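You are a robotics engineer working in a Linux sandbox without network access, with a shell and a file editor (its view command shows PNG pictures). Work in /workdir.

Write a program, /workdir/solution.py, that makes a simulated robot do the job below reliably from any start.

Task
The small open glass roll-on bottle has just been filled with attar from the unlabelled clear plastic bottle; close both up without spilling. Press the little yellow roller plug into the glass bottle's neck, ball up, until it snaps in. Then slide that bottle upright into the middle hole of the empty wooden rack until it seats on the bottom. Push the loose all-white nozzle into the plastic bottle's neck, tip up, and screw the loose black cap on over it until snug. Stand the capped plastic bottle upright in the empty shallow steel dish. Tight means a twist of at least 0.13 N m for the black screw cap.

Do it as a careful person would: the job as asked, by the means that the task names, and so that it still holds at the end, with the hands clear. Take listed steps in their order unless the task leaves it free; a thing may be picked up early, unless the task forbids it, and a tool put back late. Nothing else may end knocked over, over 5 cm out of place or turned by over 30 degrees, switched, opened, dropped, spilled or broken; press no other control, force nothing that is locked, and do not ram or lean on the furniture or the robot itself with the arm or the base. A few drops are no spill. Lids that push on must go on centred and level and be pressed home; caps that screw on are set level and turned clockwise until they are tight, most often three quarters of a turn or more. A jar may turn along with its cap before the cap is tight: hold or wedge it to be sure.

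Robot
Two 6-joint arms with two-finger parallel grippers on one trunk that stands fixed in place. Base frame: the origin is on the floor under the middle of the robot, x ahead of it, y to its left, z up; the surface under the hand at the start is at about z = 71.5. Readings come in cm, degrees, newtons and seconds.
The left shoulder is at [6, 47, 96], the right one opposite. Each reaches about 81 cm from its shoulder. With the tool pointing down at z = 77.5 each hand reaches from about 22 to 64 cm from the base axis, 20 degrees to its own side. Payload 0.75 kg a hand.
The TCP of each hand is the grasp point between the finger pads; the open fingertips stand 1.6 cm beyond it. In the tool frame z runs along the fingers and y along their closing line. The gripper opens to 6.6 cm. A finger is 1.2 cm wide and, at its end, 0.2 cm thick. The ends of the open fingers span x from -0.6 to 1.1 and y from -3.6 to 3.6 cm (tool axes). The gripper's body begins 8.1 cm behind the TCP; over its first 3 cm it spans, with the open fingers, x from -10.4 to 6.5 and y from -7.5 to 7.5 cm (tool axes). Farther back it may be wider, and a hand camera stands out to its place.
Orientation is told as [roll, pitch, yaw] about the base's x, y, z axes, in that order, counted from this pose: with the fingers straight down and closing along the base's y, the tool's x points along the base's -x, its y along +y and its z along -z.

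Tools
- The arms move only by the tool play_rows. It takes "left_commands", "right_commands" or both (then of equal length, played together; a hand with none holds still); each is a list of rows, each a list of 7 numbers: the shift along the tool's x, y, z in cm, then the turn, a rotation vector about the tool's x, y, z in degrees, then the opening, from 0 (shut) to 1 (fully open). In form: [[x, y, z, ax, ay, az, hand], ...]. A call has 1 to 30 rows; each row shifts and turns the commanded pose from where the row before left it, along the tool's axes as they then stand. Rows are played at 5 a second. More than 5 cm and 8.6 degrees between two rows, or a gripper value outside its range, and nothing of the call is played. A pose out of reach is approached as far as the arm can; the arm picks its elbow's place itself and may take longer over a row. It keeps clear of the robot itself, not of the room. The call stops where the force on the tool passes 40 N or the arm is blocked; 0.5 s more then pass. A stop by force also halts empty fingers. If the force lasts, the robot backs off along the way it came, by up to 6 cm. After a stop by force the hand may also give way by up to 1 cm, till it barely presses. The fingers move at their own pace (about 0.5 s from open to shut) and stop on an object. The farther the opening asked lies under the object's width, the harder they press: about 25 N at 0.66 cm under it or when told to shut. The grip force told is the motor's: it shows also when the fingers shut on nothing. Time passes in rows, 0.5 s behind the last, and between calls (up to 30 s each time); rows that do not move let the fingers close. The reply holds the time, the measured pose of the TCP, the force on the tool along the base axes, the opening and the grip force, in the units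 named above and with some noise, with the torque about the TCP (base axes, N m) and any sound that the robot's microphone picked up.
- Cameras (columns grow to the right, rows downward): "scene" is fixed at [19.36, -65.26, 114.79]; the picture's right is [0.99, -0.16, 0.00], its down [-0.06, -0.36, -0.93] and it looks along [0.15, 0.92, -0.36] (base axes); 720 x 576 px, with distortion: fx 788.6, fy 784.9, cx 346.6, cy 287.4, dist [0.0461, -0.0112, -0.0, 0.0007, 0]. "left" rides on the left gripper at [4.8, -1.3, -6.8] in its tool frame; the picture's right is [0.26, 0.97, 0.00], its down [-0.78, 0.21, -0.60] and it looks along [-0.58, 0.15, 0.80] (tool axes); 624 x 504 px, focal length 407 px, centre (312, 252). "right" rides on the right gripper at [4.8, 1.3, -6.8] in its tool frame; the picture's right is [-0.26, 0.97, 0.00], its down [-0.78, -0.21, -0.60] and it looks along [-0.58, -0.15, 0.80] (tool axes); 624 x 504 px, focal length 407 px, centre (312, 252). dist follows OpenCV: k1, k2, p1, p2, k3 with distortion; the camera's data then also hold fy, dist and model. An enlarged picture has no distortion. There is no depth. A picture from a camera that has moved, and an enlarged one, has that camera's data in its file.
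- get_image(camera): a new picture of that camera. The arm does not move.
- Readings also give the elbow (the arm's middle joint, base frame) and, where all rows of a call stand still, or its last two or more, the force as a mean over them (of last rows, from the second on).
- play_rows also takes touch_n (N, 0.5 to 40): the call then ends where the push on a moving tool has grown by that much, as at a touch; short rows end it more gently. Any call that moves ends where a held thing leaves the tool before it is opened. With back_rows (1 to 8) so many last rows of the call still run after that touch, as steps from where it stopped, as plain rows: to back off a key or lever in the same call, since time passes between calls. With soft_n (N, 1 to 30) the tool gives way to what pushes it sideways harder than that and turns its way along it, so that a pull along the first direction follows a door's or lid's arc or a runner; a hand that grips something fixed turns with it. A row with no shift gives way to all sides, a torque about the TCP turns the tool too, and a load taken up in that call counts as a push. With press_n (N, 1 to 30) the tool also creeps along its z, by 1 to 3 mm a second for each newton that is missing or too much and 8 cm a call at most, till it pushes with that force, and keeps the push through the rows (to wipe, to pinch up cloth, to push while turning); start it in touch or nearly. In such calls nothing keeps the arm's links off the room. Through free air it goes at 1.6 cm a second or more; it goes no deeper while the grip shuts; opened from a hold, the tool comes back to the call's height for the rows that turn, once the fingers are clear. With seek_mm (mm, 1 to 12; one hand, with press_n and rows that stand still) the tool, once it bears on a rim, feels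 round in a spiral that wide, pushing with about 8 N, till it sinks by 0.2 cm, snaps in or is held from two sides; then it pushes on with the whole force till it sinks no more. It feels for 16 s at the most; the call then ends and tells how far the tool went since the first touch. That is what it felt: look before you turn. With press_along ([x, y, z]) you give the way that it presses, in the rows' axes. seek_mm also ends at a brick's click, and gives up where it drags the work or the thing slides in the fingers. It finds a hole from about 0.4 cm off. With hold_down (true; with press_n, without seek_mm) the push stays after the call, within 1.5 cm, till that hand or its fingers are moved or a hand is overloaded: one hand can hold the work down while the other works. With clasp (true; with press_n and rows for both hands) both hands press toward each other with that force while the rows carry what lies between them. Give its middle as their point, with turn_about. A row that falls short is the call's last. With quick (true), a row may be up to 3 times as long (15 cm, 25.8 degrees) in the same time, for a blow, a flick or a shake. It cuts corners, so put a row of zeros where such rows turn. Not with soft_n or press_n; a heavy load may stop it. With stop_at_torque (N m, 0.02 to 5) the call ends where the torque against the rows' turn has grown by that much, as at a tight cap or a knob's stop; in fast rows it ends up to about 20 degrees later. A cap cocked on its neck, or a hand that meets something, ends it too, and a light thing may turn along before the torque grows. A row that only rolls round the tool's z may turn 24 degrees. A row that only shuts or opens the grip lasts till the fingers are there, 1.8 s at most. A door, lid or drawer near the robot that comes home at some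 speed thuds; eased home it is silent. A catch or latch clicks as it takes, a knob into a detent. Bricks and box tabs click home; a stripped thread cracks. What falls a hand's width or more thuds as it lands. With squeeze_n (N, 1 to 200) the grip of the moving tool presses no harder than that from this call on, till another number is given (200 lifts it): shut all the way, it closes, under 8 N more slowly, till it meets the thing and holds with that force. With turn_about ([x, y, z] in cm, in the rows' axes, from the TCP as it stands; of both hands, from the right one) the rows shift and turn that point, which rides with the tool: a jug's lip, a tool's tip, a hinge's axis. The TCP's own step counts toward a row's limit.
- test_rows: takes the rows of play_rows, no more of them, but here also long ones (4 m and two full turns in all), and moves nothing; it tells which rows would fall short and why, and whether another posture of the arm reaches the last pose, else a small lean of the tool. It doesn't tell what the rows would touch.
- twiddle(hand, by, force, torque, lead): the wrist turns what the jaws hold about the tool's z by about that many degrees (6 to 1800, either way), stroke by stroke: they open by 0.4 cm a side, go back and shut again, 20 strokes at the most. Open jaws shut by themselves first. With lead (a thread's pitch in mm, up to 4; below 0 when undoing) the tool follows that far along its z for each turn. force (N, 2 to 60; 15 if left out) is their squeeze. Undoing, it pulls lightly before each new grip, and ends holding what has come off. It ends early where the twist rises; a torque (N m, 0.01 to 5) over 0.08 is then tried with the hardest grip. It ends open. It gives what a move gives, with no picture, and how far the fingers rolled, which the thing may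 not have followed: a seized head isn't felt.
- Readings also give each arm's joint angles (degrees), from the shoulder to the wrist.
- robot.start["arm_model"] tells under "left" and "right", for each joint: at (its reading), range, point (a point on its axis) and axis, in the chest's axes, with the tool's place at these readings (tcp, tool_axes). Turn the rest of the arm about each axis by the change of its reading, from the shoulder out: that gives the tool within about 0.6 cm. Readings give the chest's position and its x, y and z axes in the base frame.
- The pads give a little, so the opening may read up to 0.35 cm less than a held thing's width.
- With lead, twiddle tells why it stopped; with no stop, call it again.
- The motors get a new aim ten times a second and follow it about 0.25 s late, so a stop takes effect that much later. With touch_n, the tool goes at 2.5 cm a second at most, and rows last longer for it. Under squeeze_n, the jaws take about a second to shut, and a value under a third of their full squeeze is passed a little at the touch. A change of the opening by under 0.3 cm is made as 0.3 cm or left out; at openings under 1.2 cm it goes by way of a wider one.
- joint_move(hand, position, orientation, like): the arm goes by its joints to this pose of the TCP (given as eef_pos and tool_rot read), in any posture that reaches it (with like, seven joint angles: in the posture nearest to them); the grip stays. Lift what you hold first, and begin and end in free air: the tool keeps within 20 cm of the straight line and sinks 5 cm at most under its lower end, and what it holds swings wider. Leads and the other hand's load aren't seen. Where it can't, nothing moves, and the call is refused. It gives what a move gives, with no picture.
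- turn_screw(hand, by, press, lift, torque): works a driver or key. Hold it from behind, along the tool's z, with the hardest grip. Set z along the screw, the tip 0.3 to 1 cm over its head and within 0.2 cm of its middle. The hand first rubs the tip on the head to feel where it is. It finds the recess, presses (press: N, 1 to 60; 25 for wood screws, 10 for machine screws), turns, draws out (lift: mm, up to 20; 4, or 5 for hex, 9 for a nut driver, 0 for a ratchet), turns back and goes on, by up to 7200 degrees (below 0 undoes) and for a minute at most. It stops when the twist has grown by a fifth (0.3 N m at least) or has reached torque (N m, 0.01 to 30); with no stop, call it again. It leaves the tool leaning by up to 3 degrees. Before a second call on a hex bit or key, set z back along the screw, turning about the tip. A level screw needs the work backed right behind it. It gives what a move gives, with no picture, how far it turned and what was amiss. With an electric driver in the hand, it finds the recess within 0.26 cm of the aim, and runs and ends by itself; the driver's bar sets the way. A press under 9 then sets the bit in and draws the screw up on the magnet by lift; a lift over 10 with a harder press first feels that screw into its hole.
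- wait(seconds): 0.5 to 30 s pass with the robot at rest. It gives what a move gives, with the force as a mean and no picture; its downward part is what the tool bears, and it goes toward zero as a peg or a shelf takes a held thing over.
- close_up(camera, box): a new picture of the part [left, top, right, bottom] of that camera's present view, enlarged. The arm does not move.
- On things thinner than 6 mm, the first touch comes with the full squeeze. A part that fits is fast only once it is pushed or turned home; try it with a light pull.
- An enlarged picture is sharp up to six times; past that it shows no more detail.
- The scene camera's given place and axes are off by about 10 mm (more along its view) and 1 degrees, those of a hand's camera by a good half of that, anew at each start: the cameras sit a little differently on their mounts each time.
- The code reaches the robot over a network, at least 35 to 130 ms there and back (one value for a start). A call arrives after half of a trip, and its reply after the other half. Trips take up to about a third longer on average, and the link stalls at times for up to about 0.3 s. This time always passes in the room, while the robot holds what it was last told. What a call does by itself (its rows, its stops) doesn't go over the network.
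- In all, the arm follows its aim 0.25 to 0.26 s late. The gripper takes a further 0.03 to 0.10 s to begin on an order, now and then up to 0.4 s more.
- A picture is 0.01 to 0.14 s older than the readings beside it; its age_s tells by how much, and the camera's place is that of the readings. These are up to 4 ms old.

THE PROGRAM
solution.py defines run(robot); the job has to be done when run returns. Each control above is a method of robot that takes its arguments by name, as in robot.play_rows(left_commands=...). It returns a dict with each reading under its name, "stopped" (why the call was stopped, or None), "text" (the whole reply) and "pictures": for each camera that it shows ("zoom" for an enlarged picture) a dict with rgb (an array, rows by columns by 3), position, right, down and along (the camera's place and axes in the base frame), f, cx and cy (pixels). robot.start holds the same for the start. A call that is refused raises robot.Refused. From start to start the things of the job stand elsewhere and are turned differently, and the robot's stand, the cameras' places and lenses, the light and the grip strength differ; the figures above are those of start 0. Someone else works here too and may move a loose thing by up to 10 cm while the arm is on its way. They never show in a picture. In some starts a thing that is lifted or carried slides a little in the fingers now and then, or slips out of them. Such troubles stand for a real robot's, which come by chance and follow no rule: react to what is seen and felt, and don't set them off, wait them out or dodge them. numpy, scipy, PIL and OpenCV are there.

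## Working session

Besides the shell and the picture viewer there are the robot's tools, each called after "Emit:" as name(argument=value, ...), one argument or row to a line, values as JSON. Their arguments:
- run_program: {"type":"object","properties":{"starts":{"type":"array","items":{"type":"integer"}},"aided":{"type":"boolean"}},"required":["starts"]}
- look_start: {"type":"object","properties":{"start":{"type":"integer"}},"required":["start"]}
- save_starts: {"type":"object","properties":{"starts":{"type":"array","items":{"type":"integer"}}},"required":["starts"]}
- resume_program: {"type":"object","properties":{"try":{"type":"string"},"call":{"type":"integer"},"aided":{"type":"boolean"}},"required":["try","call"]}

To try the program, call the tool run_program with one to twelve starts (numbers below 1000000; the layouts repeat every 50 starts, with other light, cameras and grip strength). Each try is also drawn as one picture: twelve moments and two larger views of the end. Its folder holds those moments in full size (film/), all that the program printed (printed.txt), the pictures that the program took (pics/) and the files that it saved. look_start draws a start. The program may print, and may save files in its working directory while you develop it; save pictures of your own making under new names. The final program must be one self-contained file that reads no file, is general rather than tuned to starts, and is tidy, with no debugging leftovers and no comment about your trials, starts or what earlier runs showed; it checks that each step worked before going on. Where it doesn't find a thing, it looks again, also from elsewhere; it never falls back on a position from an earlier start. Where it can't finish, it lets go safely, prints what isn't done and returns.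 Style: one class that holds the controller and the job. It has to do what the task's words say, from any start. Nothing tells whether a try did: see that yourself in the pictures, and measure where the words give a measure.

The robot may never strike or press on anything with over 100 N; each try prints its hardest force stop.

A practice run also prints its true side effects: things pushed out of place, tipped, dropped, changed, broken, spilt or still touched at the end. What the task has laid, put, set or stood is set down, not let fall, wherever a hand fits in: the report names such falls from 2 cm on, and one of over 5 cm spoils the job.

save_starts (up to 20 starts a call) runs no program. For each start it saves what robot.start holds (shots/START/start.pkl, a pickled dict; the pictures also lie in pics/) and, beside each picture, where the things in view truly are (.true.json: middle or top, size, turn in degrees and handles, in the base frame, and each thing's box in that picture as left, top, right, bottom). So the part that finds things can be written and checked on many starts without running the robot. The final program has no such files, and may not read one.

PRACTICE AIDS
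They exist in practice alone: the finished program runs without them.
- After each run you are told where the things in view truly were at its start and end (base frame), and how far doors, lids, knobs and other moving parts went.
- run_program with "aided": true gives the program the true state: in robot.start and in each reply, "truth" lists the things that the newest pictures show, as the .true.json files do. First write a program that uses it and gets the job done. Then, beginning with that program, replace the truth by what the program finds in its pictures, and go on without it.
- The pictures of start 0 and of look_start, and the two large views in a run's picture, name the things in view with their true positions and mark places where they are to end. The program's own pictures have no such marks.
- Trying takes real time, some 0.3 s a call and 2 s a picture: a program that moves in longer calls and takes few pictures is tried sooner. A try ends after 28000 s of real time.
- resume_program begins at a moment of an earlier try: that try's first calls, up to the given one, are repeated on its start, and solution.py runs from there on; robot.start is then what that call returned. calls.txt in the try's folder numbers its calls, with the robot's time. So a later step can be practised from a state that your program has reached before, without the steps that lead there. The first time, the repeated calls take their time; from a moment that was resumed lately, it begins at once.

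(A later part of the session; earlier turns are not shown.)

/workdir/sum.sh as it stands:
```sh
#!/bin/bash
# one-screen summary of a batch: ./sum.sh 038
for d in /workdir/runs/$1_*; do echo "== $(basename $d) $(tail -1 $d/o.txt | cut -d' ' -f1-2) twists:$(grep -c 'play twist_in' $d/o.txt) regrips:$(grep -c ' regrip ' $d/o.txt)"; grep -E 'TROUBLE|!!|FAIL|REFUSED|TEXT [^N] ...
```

Emit:
run_program(
  starts=[301,308,314,317,320,335,339,346,347,342],
  aided=true,
)

```text
start 301: the program ran to its end; ended at 506 s after 412 calls; force stops 0; side effects: none; picture: runs/054_start301/film.png
truly, at the start (base frame, cm): roller plug middle [43.0, 6.0, 72.3], turned -90.0 degrees; roll-on bottle middle [30.8, 6.5, 74.8], turned 53.0 degrees; third rack hole top [53.0, 6.0, 72.3], turned -90.0 degrees; plain plastic bottle middle [32.1, -10.5, 76.1], turned 99.0 degrees; steel drip dish middle [49.2, -13.9, 72.4], turned -8.0 degrees; black screw cap middle [38.0, -16.0, 72.8], turned -90.0 degrees; white nozzle middle [38.0, 10.0, 72.6], turned -90.0 degrees; tester card middle [58.0, -19.0, 71.5], turned -95.0 degrees; bottle rack middle [53.0, 6.0, 73.0], turned -90.0 degrees; small glass beaker middle [59.0, -33.0, 74.4], turned -90.0 degrees; felt pen middle [56.4, 21.1, 71.9], turned 8.0 degrees; small steel funnel middle [69.0, -28.5, 73.5], turned -90.0 degrees; syringe plunger middle [63.4, 20.3, 72.4], slid to -0.0 (shut 0.0, open 5.8); syringe middle [63.6, 22.2, 72.4], turned -96.0 degrees; sponge middle [61.0, -44.5, 72.8]
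truly, at the end (base frame, cm): roller plug middle [53.0, 6.2, 78.9], turned -55.0 degrees; roll-on bottle middle [53.0, 6.2, 75.6], turned 100.0 degrees; third rack hole top [52.9, 6.1, 72.3], turned -90.0 degrees; plain plastic bottle middle [49.2, -13.8, 76.5], turned -149.0 degrees; steel drip dish middle [49.2, -13.9, 72.4], turned -8.0 degrees; tester card middle [36.0, -55.0, 71.5], turned -90.0 degrees; black screw cap middle [49.2, -13.8, 81.2], turned 103.0 degrees; small glass beaker middle [59.0, -33.0, 74.4], turned -90.0 degrees; sponge middle [61.0, -44.5, 72.8]; felt pen middle [56.4, 21.1, 71.9], turned 8.0 degrees; kitchen scale tare button middle [54.9, -66.0, 73.4], slid to -0.0 (shut 0.0, open 0.2)
truly, parts that move: syringe plunger slides from 0 (shut) to 58 (open) mm: -0 at the start, -0 to -0 on the way, -0 at the end; atomiser button slides from 0 (shut) to 6 (open) mm: -0 at the start, -0 to -0 on the way, -0 at the end; kitchen scale tare button slides from 0 (shut) to 2 (open) mm: -0 at the start, -0 to -0 on the way, -0 at the end

start 308: the program ran to its end; ended at 615 s after 462 calls; force stops 0; side effects: none; picture: runs/054_start308/film.png
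truly, at the start (base frame, cm): roller plug middle [48.0, 11.0, 72.3], turned -90.0 degrees; roll-on bottle middle [35.5, 8.8, 74.8], turned -28.0 degrees; third rack hole top [58.0, 11.0, 72.3], turned -90.0 degrees; plain plastic bottle middle [31.8, -7.1, 76.1], turned -168.0 degrees; steel drip dish middle [54.5, -6.0, 72.4], turned -90.0 degrees; white nozzle middle [43.0, 15.0, 72.6], turned -90.0 degrees; black screw cap middle [43.0, -11.0, 72.8], turned -90.0 degrees; bottle rack middle [58.0, 11.0, 73.0], turned -90.0 degrees; felt pen middle [61.4, 26.1, 71.9], turned 8.0 degrees; syringe plunger middle [68.4, 25.3, 72.4], slid to -0.0 (shut 0.0, open 5.8); syringe middle [68.6, 27.2, 72.4], turned -96.0 degrees; tester card middle [63.0, -14.0, 71.5], turned -95.0 degrees; small glass beaker middle [64.0, -28.0, 74.4], turned -90.0 degrees
truly, at the end (base frame, cm): roller plug middle [58.0, 10.9, 78.9], turned -55.0 degrees; roll-on bottle middle [58.0, 10.9, 75.6], turned 19.0 degrees; third rack hole top [58.0, 11.0, 72.3], turned -90.0 degrees; plain plastic bottle middle [31.8, -7.1, 76.1], turned -168.0 degrees; steel drip dish middle [54.5, -6.0, 72.4], turned -90.0 degrees; tester card middle [41.0, -50.0, 71.5], turned -90.0 degrees; white nozzle middle [43.0, 15.0, 72.6], turned -90.0 degrees; black screw cap middle [43.0, -11.0, 72.8], turned -90.0 degrees; kitchen scale tare button middle [59.9, -61.0, 73.4], slid to -0.0 (shut 0.0, open 0.2); small glass beaker middle [64.0, -28.0, 74.4], turned -90.0 degrees; sponge middle [66.0, -39.5, 72.8]
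truly, parts that move: syringe plunger slides from 0 (shut) to 58 (open) mm: -0 at the start, -0 to -0 on the way, -0 at the end; kitchen scale tare button slides from 0 (shut) to 2 (open) mm: -0 at the start, -0 to -0 on the way, -0 at the end
Trouble: the plastic bottle can't be brought to a place that suits.
Trouble: the plastic bottle can't be brought to a place that suits.
Trouble: the plastic bottle can't be brought to a place that suits.
Trouble: the plastic bottle can't be brought to a place that suits.
Trouble: the plastic bottle can't be brought to a place that suits.
Not done: pressing the nozzle in, screwing the cap on, tightening the cap, standing the bottle in the dish.

start 314: the program ran to its end; ended at 457 s after 364 calls; force stops 0; side effects: none; picture: runs/054_start314/film.png
truly, at the start (base frame, cm): roller plug middle [43.0, 16.0, 72.3], turned -90.0 degrees; roll-on bottle middle [44.2, 9.2, 74.8], turned -35.0 degrees; third rack hole top [53.0, 16.0, 72.3], turned -90.0 degrees; plain plastic bottle middle [27.7, -3.0, 76.1], turned 100.0 degrees; steel drip dish middle [49.5, -1.0, 72.4], turned -90.0 degrees; black screw cap middle [38.0, -6.0, 72.8], turned -90.0 degrees; white nozzle middle [38.0, 20.0, 72.6], turned -90.0 degrees; bottle rack middle [53.0, 16.0, 73.0], turned -90.0 degrees; tester card middle [58.0, -9.0, 71.5], turned -95.0 degrees; small glass beaker middle [59.0, -23.0, 74.4], turned -90.0 degrees; felt pen middle [56.4, 31.1, 71.9], turned 8.0 degrees; syringe plunger middle [63.4, 30.4, 72.4], slid to -0.0 (shut 0.0, open 5.8); syringe middle [63.5, 32.2, 72.4], turned -96.0 degrees; small steel funnel middle [69.0, -18.5, 73.5], turned -90.0 degrees
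truly, at the end (base frame, cm): roller plug middle [52.9, 16.1, 78.9], turned -55.0 degrees; roll-on bottle middle [52.9, 16.1, 75.6], turned 5.0 degrees; third rack hole top [52.9, 16.0, 72.3], turned -90.0 degrees; plain plastic bottle middle [49.5, -1.2, 76.5], turned -74.0 degrees; steel drip dish middle [49.5, -1.0, 72.4], turned -90.0 degrees; tester card middle [36.0, -45.0, 71.5], turned -90.0 degrees; kitchen scale tare button middle [54.9, -56.0, 73.4], slid to -0.0 (shut 0.0, open 0.2); felt pen middle [56.4, 31.1, 71.9], turned 8.0 degrees; sponge middle [61.0, -34.5, 72.8]; small glass beaker middle [59.0, -23.0, 74.4], turned -90.0 degrees; bottle rack middle [52.9, 16.0, 73.0], turned -90.0 degrees; kitchen scale middle [63.5, -50.5, 72.4], turned -90.0 degrees; syringe middle [63.5, 32.2, 72.4], turned -96.0 degrees; syringe plunger middle [63.4, 30.4, 72.4], slid to -0.0 (shut 0.0, open 5.8)
truly, parts that move: syringe plunger slides from 0 (shut) to 58 (open) mm: -0 at the start, -0 to -0 on the way, -0 at the end; kitchen scale tare button slides from 0 (shut) to 2 (open) mm: -0 at the start, -0 to -0 on the way, -0 at the end

start 317: the program ran to its end; ended at 543 s after 436 calls; force stops 0; side effects: none; picture: runs/054_start317/film.png
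truly, at the start (base frame, cm): roller plug middle [43.0, 16.0, 72.3], turned -90.0 degrees; roll-on bottle middle [29.3, 0.2, 74.8], turned -17.0 degrees; third rack hole top [53.0, 16.0, 72.3], turned -90.0 degrees; plain plastic bottle middle [40.3, 8.7, 76.1], turned -171.0 degrees; steel drip dish middle [49.5, -1.0, 72.4], turned -90.0 degrees; black screw cap middle [38.0, -6.0, 72.8], turned -90.0 degrees; white nozzle middle [38.0, 20.0, 72.6], turned -90.0 degrees; tester card middle [58.0, -9.0, 71.5], turned -95.0 degrees; bottle rack middle [53.0, 16.0, 73.0], turned -90.0 degrees; felt pen middle [56.4, 31.1, 71.9], turned 8.0 degrees; small glass beaker middle [59.0, -23.0, 74.4], turned -90.0 degrees; syringe plunger middle [63.4, 30.4, 72.4], slid to -0.0 (shut 0.0, open 5.8); syringe middle [63.5, 32.2, 72.4], turned -96.0 degrees; small steel funnel middle [69.0, -18.5, 73.5], turned -90.0 degrees
truly, at the end (base frame, cm): roller plug middle [52.9, 16.1, 78.9], turned -31.0 degrees; roll-on bottle middle [52.9, 16.1, 75.6], turned 26.0 degrees; third rack hole top [53.0, 16.0, 72.3], turned -90.0 degrees; plain plastic bottle middle [49.3, -1.1, 76.5], turned 76.0 degrees; steel drip dish middle [49.5, -1.0, 72.4], turned -90.0 degrees; tester card middle [36.0, -45.0, 71.5], turned -90.0 degrees; kitchen scale tare button middle [54.9, -56.0, 73.4], slid to -0.0 (shut 0.0, open 0.2); felt pen middle [56.4, 31.1, 71.9], turned 8.0 degrees; sponge middle [61.0, -34.5, 72.8]; small glass beaker middle [59.0, -23.0, 74.4], turned -90.0 degrees; bottle rack middle [53.0, 16.0, 73.0], turned -90.0 degrees; kitchen scale middle [63.5, -50.5, 72.4], turned -90.0 degrees; syringe middle [63.5, 32.2, 72.4], turned -96.0 degrees
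truly, parts that move: syringe plunger slides from 0 (shut) to 58 (open) mm: -0 at the start, -0 to -0 on the way, -0 at the end; kitchen scale tare button slides from 0 (shut) to 2 (open) mm: -0 at the start, -0 to -0 on the way, -0 at the end

start 320: the program ran to its end; ended at 538 s after 417 calls; force stops 0; side effects: none; picture: runs/054_start320/film.png
truly, at the start (base frame, cm): roller plug middle [43.0, 16.0, 72.3], turned -90.0 degrees; roll-on bottle middle [30.7, 14.8, 74.8], turned 133.0 degrees; third rack hole top [53.0, 16.0, 72.3], turned -90.0 degrees; plain plastic bottle middle [45.4, -11.8, 76.1], turned -42.0 degrees; steel drip dish middle [49.5, -1.0, 72.4], turned -90.0 degrees; black screw cap middle [38.0, -6.0, 72.8], turned -90.0 degrees; white nozzle middle [38.0, 20.0, 72.6], turned -90.0 degrees; bottle rack middle [53.0, 16.0, 73.0], turned -90.0 degrees; small glass beaker middle [59.0, -23.0, 74.4], turned -90.0 degrees; felt pen middle [56.4, 31.1, 71.9], turned 8.0 degrees; tester card middle [58.0, -9.0, 71.5], turned -95.0 degrees; syringe plunger middle [63.4, 30.4, 72.4], slid to -0.0 (shut 0.0, open 5.8); syringe middle [63.5, 32.2, 72.4], turned -96.0 degrees
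truly, at the end (base frame, cm): roller plug middle [53.0, 16.0, 78.9], turned -84.0 degrees; roll-on bottle middle [53.0, 16.0, 75.6], turned 154.0 degrees; third rack hole top [53.0, 16.1, 72.3], turned -90.0 degrees; plain plastic bottle middle [49.4, -1.0, 76.5], turned -154.0 degrees; steel drip dish middle [49.5, -1.0, 72.4], turned -90.0 degrees; tester card middle [36.0, -45.0, 71.5], turned -90.0 degrees; kitchen scale tare button middle [54.9, -56.0, 73.4], slid to -0.0 (shut 0.0, open 0.2); felt pen middle [56.4, 31.1, 71.9], turned 8.0 degrees; sponge middle [61.0, -34.5, 72.8]; small glass beaker middle [59.0, -23.0, 74.4], turned -90.0 degrees; bottle rack middle [53.0, 16.1, 73.0], turned -90.0 degrees; kitchen scale middle [63.5, -50.5, 72.4], turned -90.0 degrees; syringe middle [63.5, 32.2, 72.4], turned -96.0 degrees; syringe plunger middle [63.4, 30.4, 72.4], slid to -0.0 (shut 0.0, open 5.8)
truly, parts that move: syringe plunger slides from 0 (shut) to 58 (open) mm: -0 at the start, -0 to -0 on the way, -0 at the end; kitchen scale tare button slides from 0 (shut) to 2 (open) mm: -0 at the start, -0 to -0 on the way, -0 at the end

start 335: the program ran to its end; ended at 554 s after 441 calls; force stops 0; side effects: none; picture: runs/054_start335/film.png
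truly, at the start (base frame, cm): roller plug middle [43.0, 6.0, 72.3], turned -90.0 degrees; roll-on bottle middle [37.0, 5.4, 74.8], turned -30.0 degrees; third rack hole top [53.0, 6.0, 72.3], turned -90.0 degrees; plain plastic bottle middle [40.5, -22.1, 76.1], turned 99.0 degrees; steel drip dish middle [49.5, -11.0, 72.4], turned -90.0 degrees; white nozzle middle [38.0, 10.0, 72.6], turned -90.0 degrees; bottle rack middle [53.0, 6.0, 73.0], turned -90.0 degrees; black screw cap middle [38.0, -16.0, 72.8], turned -90.0 degrees; felt pen middle [56.4, 21.1, 71.9], turned 8.0 degrees; syringe plunger middle [63.4, 20.3, 72.4], slid to -0.0 (shut 0.0, open 5.8); syringe middle [63.6, 22.2, 72.4], turned -96.0 degrees; small glass beaker middle [59.0, -33.0, 74.4], turned -90.0 degrees; tester card middle [58.0, -19.0, 71.5], turned -95.0 degrees
truly, at the end (base frame, cm): roller plug middle [53.0, 5.9, 78.9], turned -84.0 degrees; roll-on bottle middle [53.0, 5.9, 75.6], turned -18.0 degrees; third rack hole top [53.0, 6.1, 72.3], turned -90.0 degrees; plain plastic bottle middle [49.4, -11.1, 76.5], turned -57.0 degrees; steel drip dish middle [49.5, -11.0, 72.4], turned -90.0 degrees; tester card middle [36.0, -55.0, 71.5], turned -90.0 degrees; gold cap middle [55.0, 45.2, 73.0], turned -90.0 degrees; gold cap middle [56.0, 48.1, 73.0], turned -90.0 degrees; gold cap middle [57.5, 46.0, 73.0], turned -90.0 degrees; steel cap dish middle [57.5, 46.0, 72.3], turned -90.0 degrees; small glass beaker middle [59.0, -33.0, 74.4], turned -90.0 degrees; gold cap middle [59.0, 48.1, 73.0], turned -90.0 degrees; gold cap middle [60.0, 45.2, 73.0], turned -90.0 degrees; black screw cap middle [49.4, -11.1, 81.2], turned 174.0 degrees; sponge middle [61.0, -44.5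, 72.8]; felt pen middle [56.4, 21.1, 71.9], turned 8.0 degrees
truly, parts that move: syringe plunger slides from 0 (shut) to 58 (open) mm: -0 at the start, -0 to -0 on the way, -0 at the end

start 339: the program ran to its end; ended at 806 s after 588 calls; force stops 0; side effects: none; picture: runs/054_start339/film.png
truly, at the start (base frame, cm): roller plug middle [48.0, 11.0, 72.3], turned -90.0 degrees; roll-on bottle middle [30.7, -2.2, 74.8], turned -39.0 degrees; third rack hole top [58.0, 11.0, 72.3], turned -90.0 degrees; plain plastic bottle middle [37.0, -3.5, 76.1], turned -85.0 degrees; steel drip dish middle [54.5, -6.0, 72.4], turned -90.0 degrees; black screw cap middle [43.0, -11.0, 72.8], turned -90.0 degrees; white nozzle middle [43.0, 15.0, 72.6], turned -90.0 degrees
truly, at the end (base frame, cm): roller plug middle [58.0, 11.1, 78.9], turned -53.0 degrees; roll-on bottle middle [58.0, 11.1, 75.6], turned -13.0 degrees; third rack hole top [58.0, 11.0, 72.3], turned -90.0 degrees; plain plastic bottle middle [33.6, 0.6, 76.1], turned -72.0 degrees; steel drip dish middle [54.5, -6.0, 72.4], turned -90.0 degrees; tester card middle [41.0, -50.0, 71.5], turned -90.0 degrees; gold cap middle [60.0, 50.2, 73.0], turned -90.0 degrees; gold cap middle [61.0, 53.1, 73.0], turned -90.0 degrees; gold cap middle [62.5, 51.0, 73.0], turned -90.0 degrees; steel cap dish middle [62.5, 51.0, 72.3], turned -90.0 degrees; black screw cap middle [32.7, 0.8, 81.6], turned 36.0 degrees; kitchen scale tare button middle [59.9, -61.0, 73.4], slid to -0.0 (shut 0.0, open 0.2); gold cap middle [64.0, 53.1, 73.0], turned -90.0 degrees; gold cap middle [65.0, 50.2, 73.0], turned -90.0 degrees
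truly, parts that move: syringe plunger slides from 0 (shut) to 58 (open) mm: -0 at the start, -0 to -0 on the way, -0 at the end; kitchen scale tare button slides from 0 (shut) to 2 (open) mm: -0 at the start, -0 to -0 on the way, -0 at the end
Trouble: the cap isn't where it was.
Trouble: the cap can't be stood up.
Trouble: the plastic bottle isn't to be seen.
Trouble: the cap can't be brought to a place that suits.
Trouble: the cap can't be stood up.
Not done: screwing the cap on, tightening the cap, standing the bottle in the dish.

start 346: the program ran to its end; ended at 537 s after 392 calls; force stops 0; side effects: none; picture: runs/054_start346/film.png
truly, at the start (base frame, cm): roller plug middle [48.0, 11.0, 72.3], turned -90.0 degrees; roll-on bottle middle [29.6, 2.4, 74.8], turned -72.0 degrees; third rack hole top [58.0, 11.0, 72.3], turned -90.0 degrees; plain plastic bottle middle [41.6, -17.7, 76.1], turned 113.0 degrees; steel drip dish middle [54.5, -6.0, 72.4], turned -90.0 degrees; white nozzle middle [43.0, 15.0, 72.6], turned -90.0 degrees; bottle rack middle [58.0, 11.0, 73.0], turned -90.0 degrees; felt pen middle [61.4, 26.1, 71.9], turned 8.0 degrees; black screw cap middle [43.0, -11.0, 72.8], turned -90.0 degrees; syringe plunger middle [68.4, 25.3, 72.4], slid to -0.0 (shut 0.0, open 5.8); syringe middle [68.6, 27.2, 72.4], turned -96.0 degrees
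truly, at the end (base frame, cm): roller plug middle [48.0, 11.0, 72.3], turned -90.0 degrees; roll-on bottle middle [29.6, 2.4, 74.8], turned -72.0 degrees; third rack hole top [58.0, 11.0, 72.3], turned -90.0 degrees; plain plastic bottle middle [41.6, -17.7, 76.1], turned 113.0 degrees; steel drip dish middle [54.5, -6.0, 72.4], turned -90.0 degrees; tester card middle [41.0, -50.0, 71.5], turned -90.0 degrees; white nozzle middle [43.0, 15.0, 72.6], turned -90.0 degrees; black screw cap middle [43.0, -11.0, 72.8], turned -90.0 degrees; kitchen scale tare button middle [59.9, -61.0, 73.4], slid to -0.0 (shut 0.0, open 0.2)
truly, parts that move: syringe plunger slides from 0 (shut) to 58 (open) mm: -0 at the start, -0 to -0 on the way, -0 at the end; kitchen scale tare button slides from 0 (shut) to 2 (open) mm: -0 at the start, -0 to -0 on the way, -0 at the end
Trouble: the glass bottle isn't to be seen.
Trouble: the glass bottle isn't to be seen.
Trouble: the glass bottle isn't to be seen.
Trouble: the glass bottle isn't to be seen.
Trouble: the glass bottle isn't to be seen.
Not done: pressing the roller plug in, racking the glass bottle, pressing the nozzle in, screwing the cap on, tightening the cap, standing the bottle in the dish.

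start 347: the program ran to its end; ended at 537 s after 433 calls; force stops 0; side effects: none; picture: runs/054_start347/film.png
truly, at the start (base frame, cm): roller plug middle [38.0, 11.0, 72.3], turned -90.0 degrees; roll-on bottle middle [24.5, 5.1, 74.8], turned 13.0 degrees; third rack hole top [48.0, 11.0, 72.3], turned -90.0 degrees; plain plastic bottle middle [31.2, 2.5, 76.1], turned 59.0 degrees; steel drip dish middle [44.3, -5.2, 72.4], turned 175.0 degrees; black screw cap middle [33.0, -11.0, 72.8], turned -90.0 degrees; tester card middle [53.0, -14.0, 71.5], turned -95.0 degrees; white nozzle middle [33.0, 15.0, 72.6], turned -90.0 degrees; small glass beaker middle [54.0, -28.0, 74.4], turned -90.0 degrees; bottle rack middle [48.0, 11.0, 73.0], turned -90.0 degrees; felt pen middle [51.4, 26.1, 71.9], turned 8.0 degrees; small steel funnel middle [64.0, -23.5, 73.5], turned -90.0 degrees
truly, at the end (base frame, cm): roller plug middle [47.9, 11.0, 78.9], turned -87.0 degrees; roll-on bottle middle [47.9, 11.0, 75.6], turned 9.0 degrees; third rack hole top [48.0, 11.0, 72.3], turned -90.0 degrees; plain plastic bottle middle [44.5, -5.3, 76.5], turned -81.0 degrees; steel drip dish middle [44.3, -5.2, 72.4], turned 175.0 degrees; tester card middle [31.0, -50.0, 71.5], turned -90.0 degrees; sponge middle [56.0, -39.5, 72.8]; small glass beaker middle [54.0, -28.0, 74.4], turned -90.0 degrees; kitchen scale tare button middle [49.9, -61.0, 73.4], slid to -0.0 (shut 0.0, open 0.2); felt pen middle [51.4, 26.1, 71.9], turned 8.0 degrees; kitchen scale middle [58.5, -55.5, 72.4], turned -90.0 degrees; syringe middle [58.5, 27.2, 72.4], turned -96.0 degrees; syringe plunger middle [58.4, 25.4, 72.4], slid to -0.0 (shut 0.0, open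 5.8); black screw cap middle [44.5, -5.3, 81.2], turned -177.0 degrees; bottle rack middle [48.0, 11.0, 73.0], turned -90.0 degrees
truly, parts that move: syringe plunger slides from 0 (shut) to 58 (open) mm: -0 at the start, -0 to -0 on the way, -0 at the end; kitchen scale tare button slides from 0 (shut) to 2 (open) mm: -0 at the start, -0 to -0 on the way, -0 at the end

start 342: the program ran to its end; ended at 839 s after 609 calls; force stops 0; side effects: musk bottle/cap on the floor; picture: runs/054_start342/film.png
truly, at the start (base frame, cm): roller plug middle [38.0, 6.0, 72.3], turned -90.0 degrees; roll-on bottle middle [28.7, 8.2, 74.8], turned -93.0 degrees; third rack hole top [48.0, 6.0, 72.3], turned -90.0 degrees; plain plastic bottle middle [34.3, -23.4, 76.1], turned 129.0 degrees; steel drip dish middle [44.5, -11.0, 72.4], turned -90.0 degrees; white nozzle middle [33.0, 10.0, 72.6], turned -90.0 degrees; black screw cap middle [33.0, -16.0, 72.8], turned -90.0 degrees; bottle rack middle [48.0, 6.0, 73.0], turned -90.0 degrees; tester card middle [53.0, -19.0, 71.5], turned -95.0 degrees; small glass beaker middle [54.0, -33.0, 74.4], turned -90.0 degrees; felt pen middle [51.4, 21.1, 71.9], turned 8.0 degrees; syringe plunger middle [58.4, 20.3, 72.4], slid to -0.0 (shut 0.0, open 5.8); syringe middle [58.6, 22.2, 72.4], turned -96.0 degrees; small steel funnel middle [64.0, -28.5, 73.5], turned -90.0 degrees; sponge middle [56.0, -44.5, 72.8]; atomiser button middle [74.0, -34.0, 81.3], slid to -0.0 (shut 0.0, open 0.6)
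truly, at the end (base frame, cm): roller plug middle [47.7, 6.0, 78.9], turned -69.0 degrees; roll-on bottle middle [47.7, 6.0, 75.6], turned -59.0 degrees; third rack hole top [47.9, 6.0, 72.3], turned -90.0 degrees; plain plastic bottle middle [30.8, -1.0, 76.1], turned 27.0 degrees; steel drip dish middle [44.5, -11.0, 72.4], turned -90.0 degrees; tester card middle [31.0, -55.0, 71.5], turned -90.0 degrees; small glass beaker middle [54.0, -33.0, 74.4], turned -90.0 degrees; sponge middle [56.0, -44.5, 72.8]; felt pen middle [51.4, 21.1, 71.9], turned 8.0 degrees; tester card middle [53.0, -19.0, 71.5], turned -95.0 degrees; kitchen scale middle [58.5, -60.5, 72.4], turned -90.0 degrees; syringe middle [58.6, 22.2, 72.4], turned -96.0 degrees; syringe plunger middle [58.4, 20.3, 72.4], slid to -0.0 (shut 0.0, open 5.8); white nozzle middle [30.8, -1.0, 80.7], turned 69.0 degrees
truly, parts that move: syringe plunger slides from 0 (shut) to 58 (open) mm: -0 at the start, -0 to -0 on the way, -0 at the end; atomiser button slides from 0 (shut) to 6 (open) mm: -0 at the start, -0 to -0 on the way, -0 at the end
Trouble: the cap wasn't gripped properly.
Trouble: the plastic bottle isn't to be seen.
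Trouble: the plastic bottle isn't to be seen.
Trouble: the plastic bottle isn't to be seen.
Trouble: the plastic bottle isn't to be seen.
Not done: screwing the cap on, tightening the cap, standing the bottle in the dish.
```

```bash
cd /workdir; ./sum.sh 054 8
```

```text
== 054_start301 #412 t506 twists:19 regrips:1
== 054_start308 #462 t615 twists:8 regrips:0
#164 t201 TROUBLE fit_nozzle the plastic bottle can't be brought to a place that suits bring:1147 < fit_nozzle:1324
#238 t297 TROUBLE fit_nozzle the plastic bottle can't be brought to a place that suits bring:1147 < fit_nozzle:1324
#312 t399 TROUBLE fit_nozzle the plastic bottle can't be brought to a place that suits bring:1147 < fit_nozzle:1324
#386 t502 TROUBLE fit_nozzle the plastic bottle can't be brought to a place that suits bring:1147 < fit_nozzle:1324
#460 t604 TROUBLE fit_nozzle the plastic bottle can't be brought to a place that suits bring:1147 < fit_nozzle:1324
== 054_start314 #364 t457 twists:15 regrips:1
== 054_start317 #436 t543 twists:26 regrips:1
== 054_start320 #417 t538 twists:17 regrips:1
== 054_start335 #441 t554 twists:31 regrips:2
#301 t372 !!MOVED cap [30.2 -1.7 81.7] cap[30.3, -2.2, 81.9]/13 [30.08 -2.07 82.02] [28.09 41.82 96.56]
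#312 t386 !!SLID cap 0.30 [29.85 -2.56 81.05] cap[30.5, -2.4, 82.3]/1 w2.43 F[0.8, 0.6, 7.8] Mz-0.09
== 054_start339 #588 t806 twists:22 regrips:1
#291 t364 TROUBLE screw_cap the cap isn't where it was measure:910 < regrip:1263 < enter:1202 < screw_cap:1336
#364 t456 TROUBLE screw_cap the cap can't be stood up stand_up:1172 < ready:1296 < screw_cap:1333
#438 t565 TROUBLE survey the plastic bottle isn't to be seen survey:852
#512 t662 TROUBLE screw_cap the cap can't be brought to a place that suits bring:1147 < ready:1300 < screw_cap:1333
#586 t789 TROUBLE screw_cap the cap can't be stood up stand_up:1172 < ready:1296 < screw_cap:1333
== 054_start342 #609 t839 twists:23 regrips:2
#308 t417 !!MOVED cap [30.2 -1. 81.6] cap[14.9, -4.4, 66.5]/113 [31.09 -0.86 80.93] [27.99 41.83 96.76]
#312 t422 TROUBLE screw_cap the cap wasn't gripped properly take:1076 < regrip:1267 < screw_cap:1340
#385 t521 TROUBLE survey the plastic bottle isn't to be seen survey:852
#459 t625 TROUBLE survey the plastic bottle isn't to be seen survey:852
#533 t729 TROUBLE survey the plastic bottle isn't to be seen survey:852
#607 t832 TROUBLE survey the plastic bottle isn't to be seen survey:852
== 054_start346 #392 t537 twists:0 regrips:0
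#78 t96 TROUBLE survey the glass bottle isn't to be seen survey:852
#156 t203 TROUBLE survey the glass bottle isn't to be seen survey:852
#234 t310 TROUBLE survey the glass bottle isn't to be seen survey:852
#312 t417 TROUBLE survey the glass bottle isn't to be seen survey:852
#390 t524 TROUBLE survey the glass bottle isn't to be seen survey:852
== 054_start347 #433 t537 twists:15 regrips:1
```

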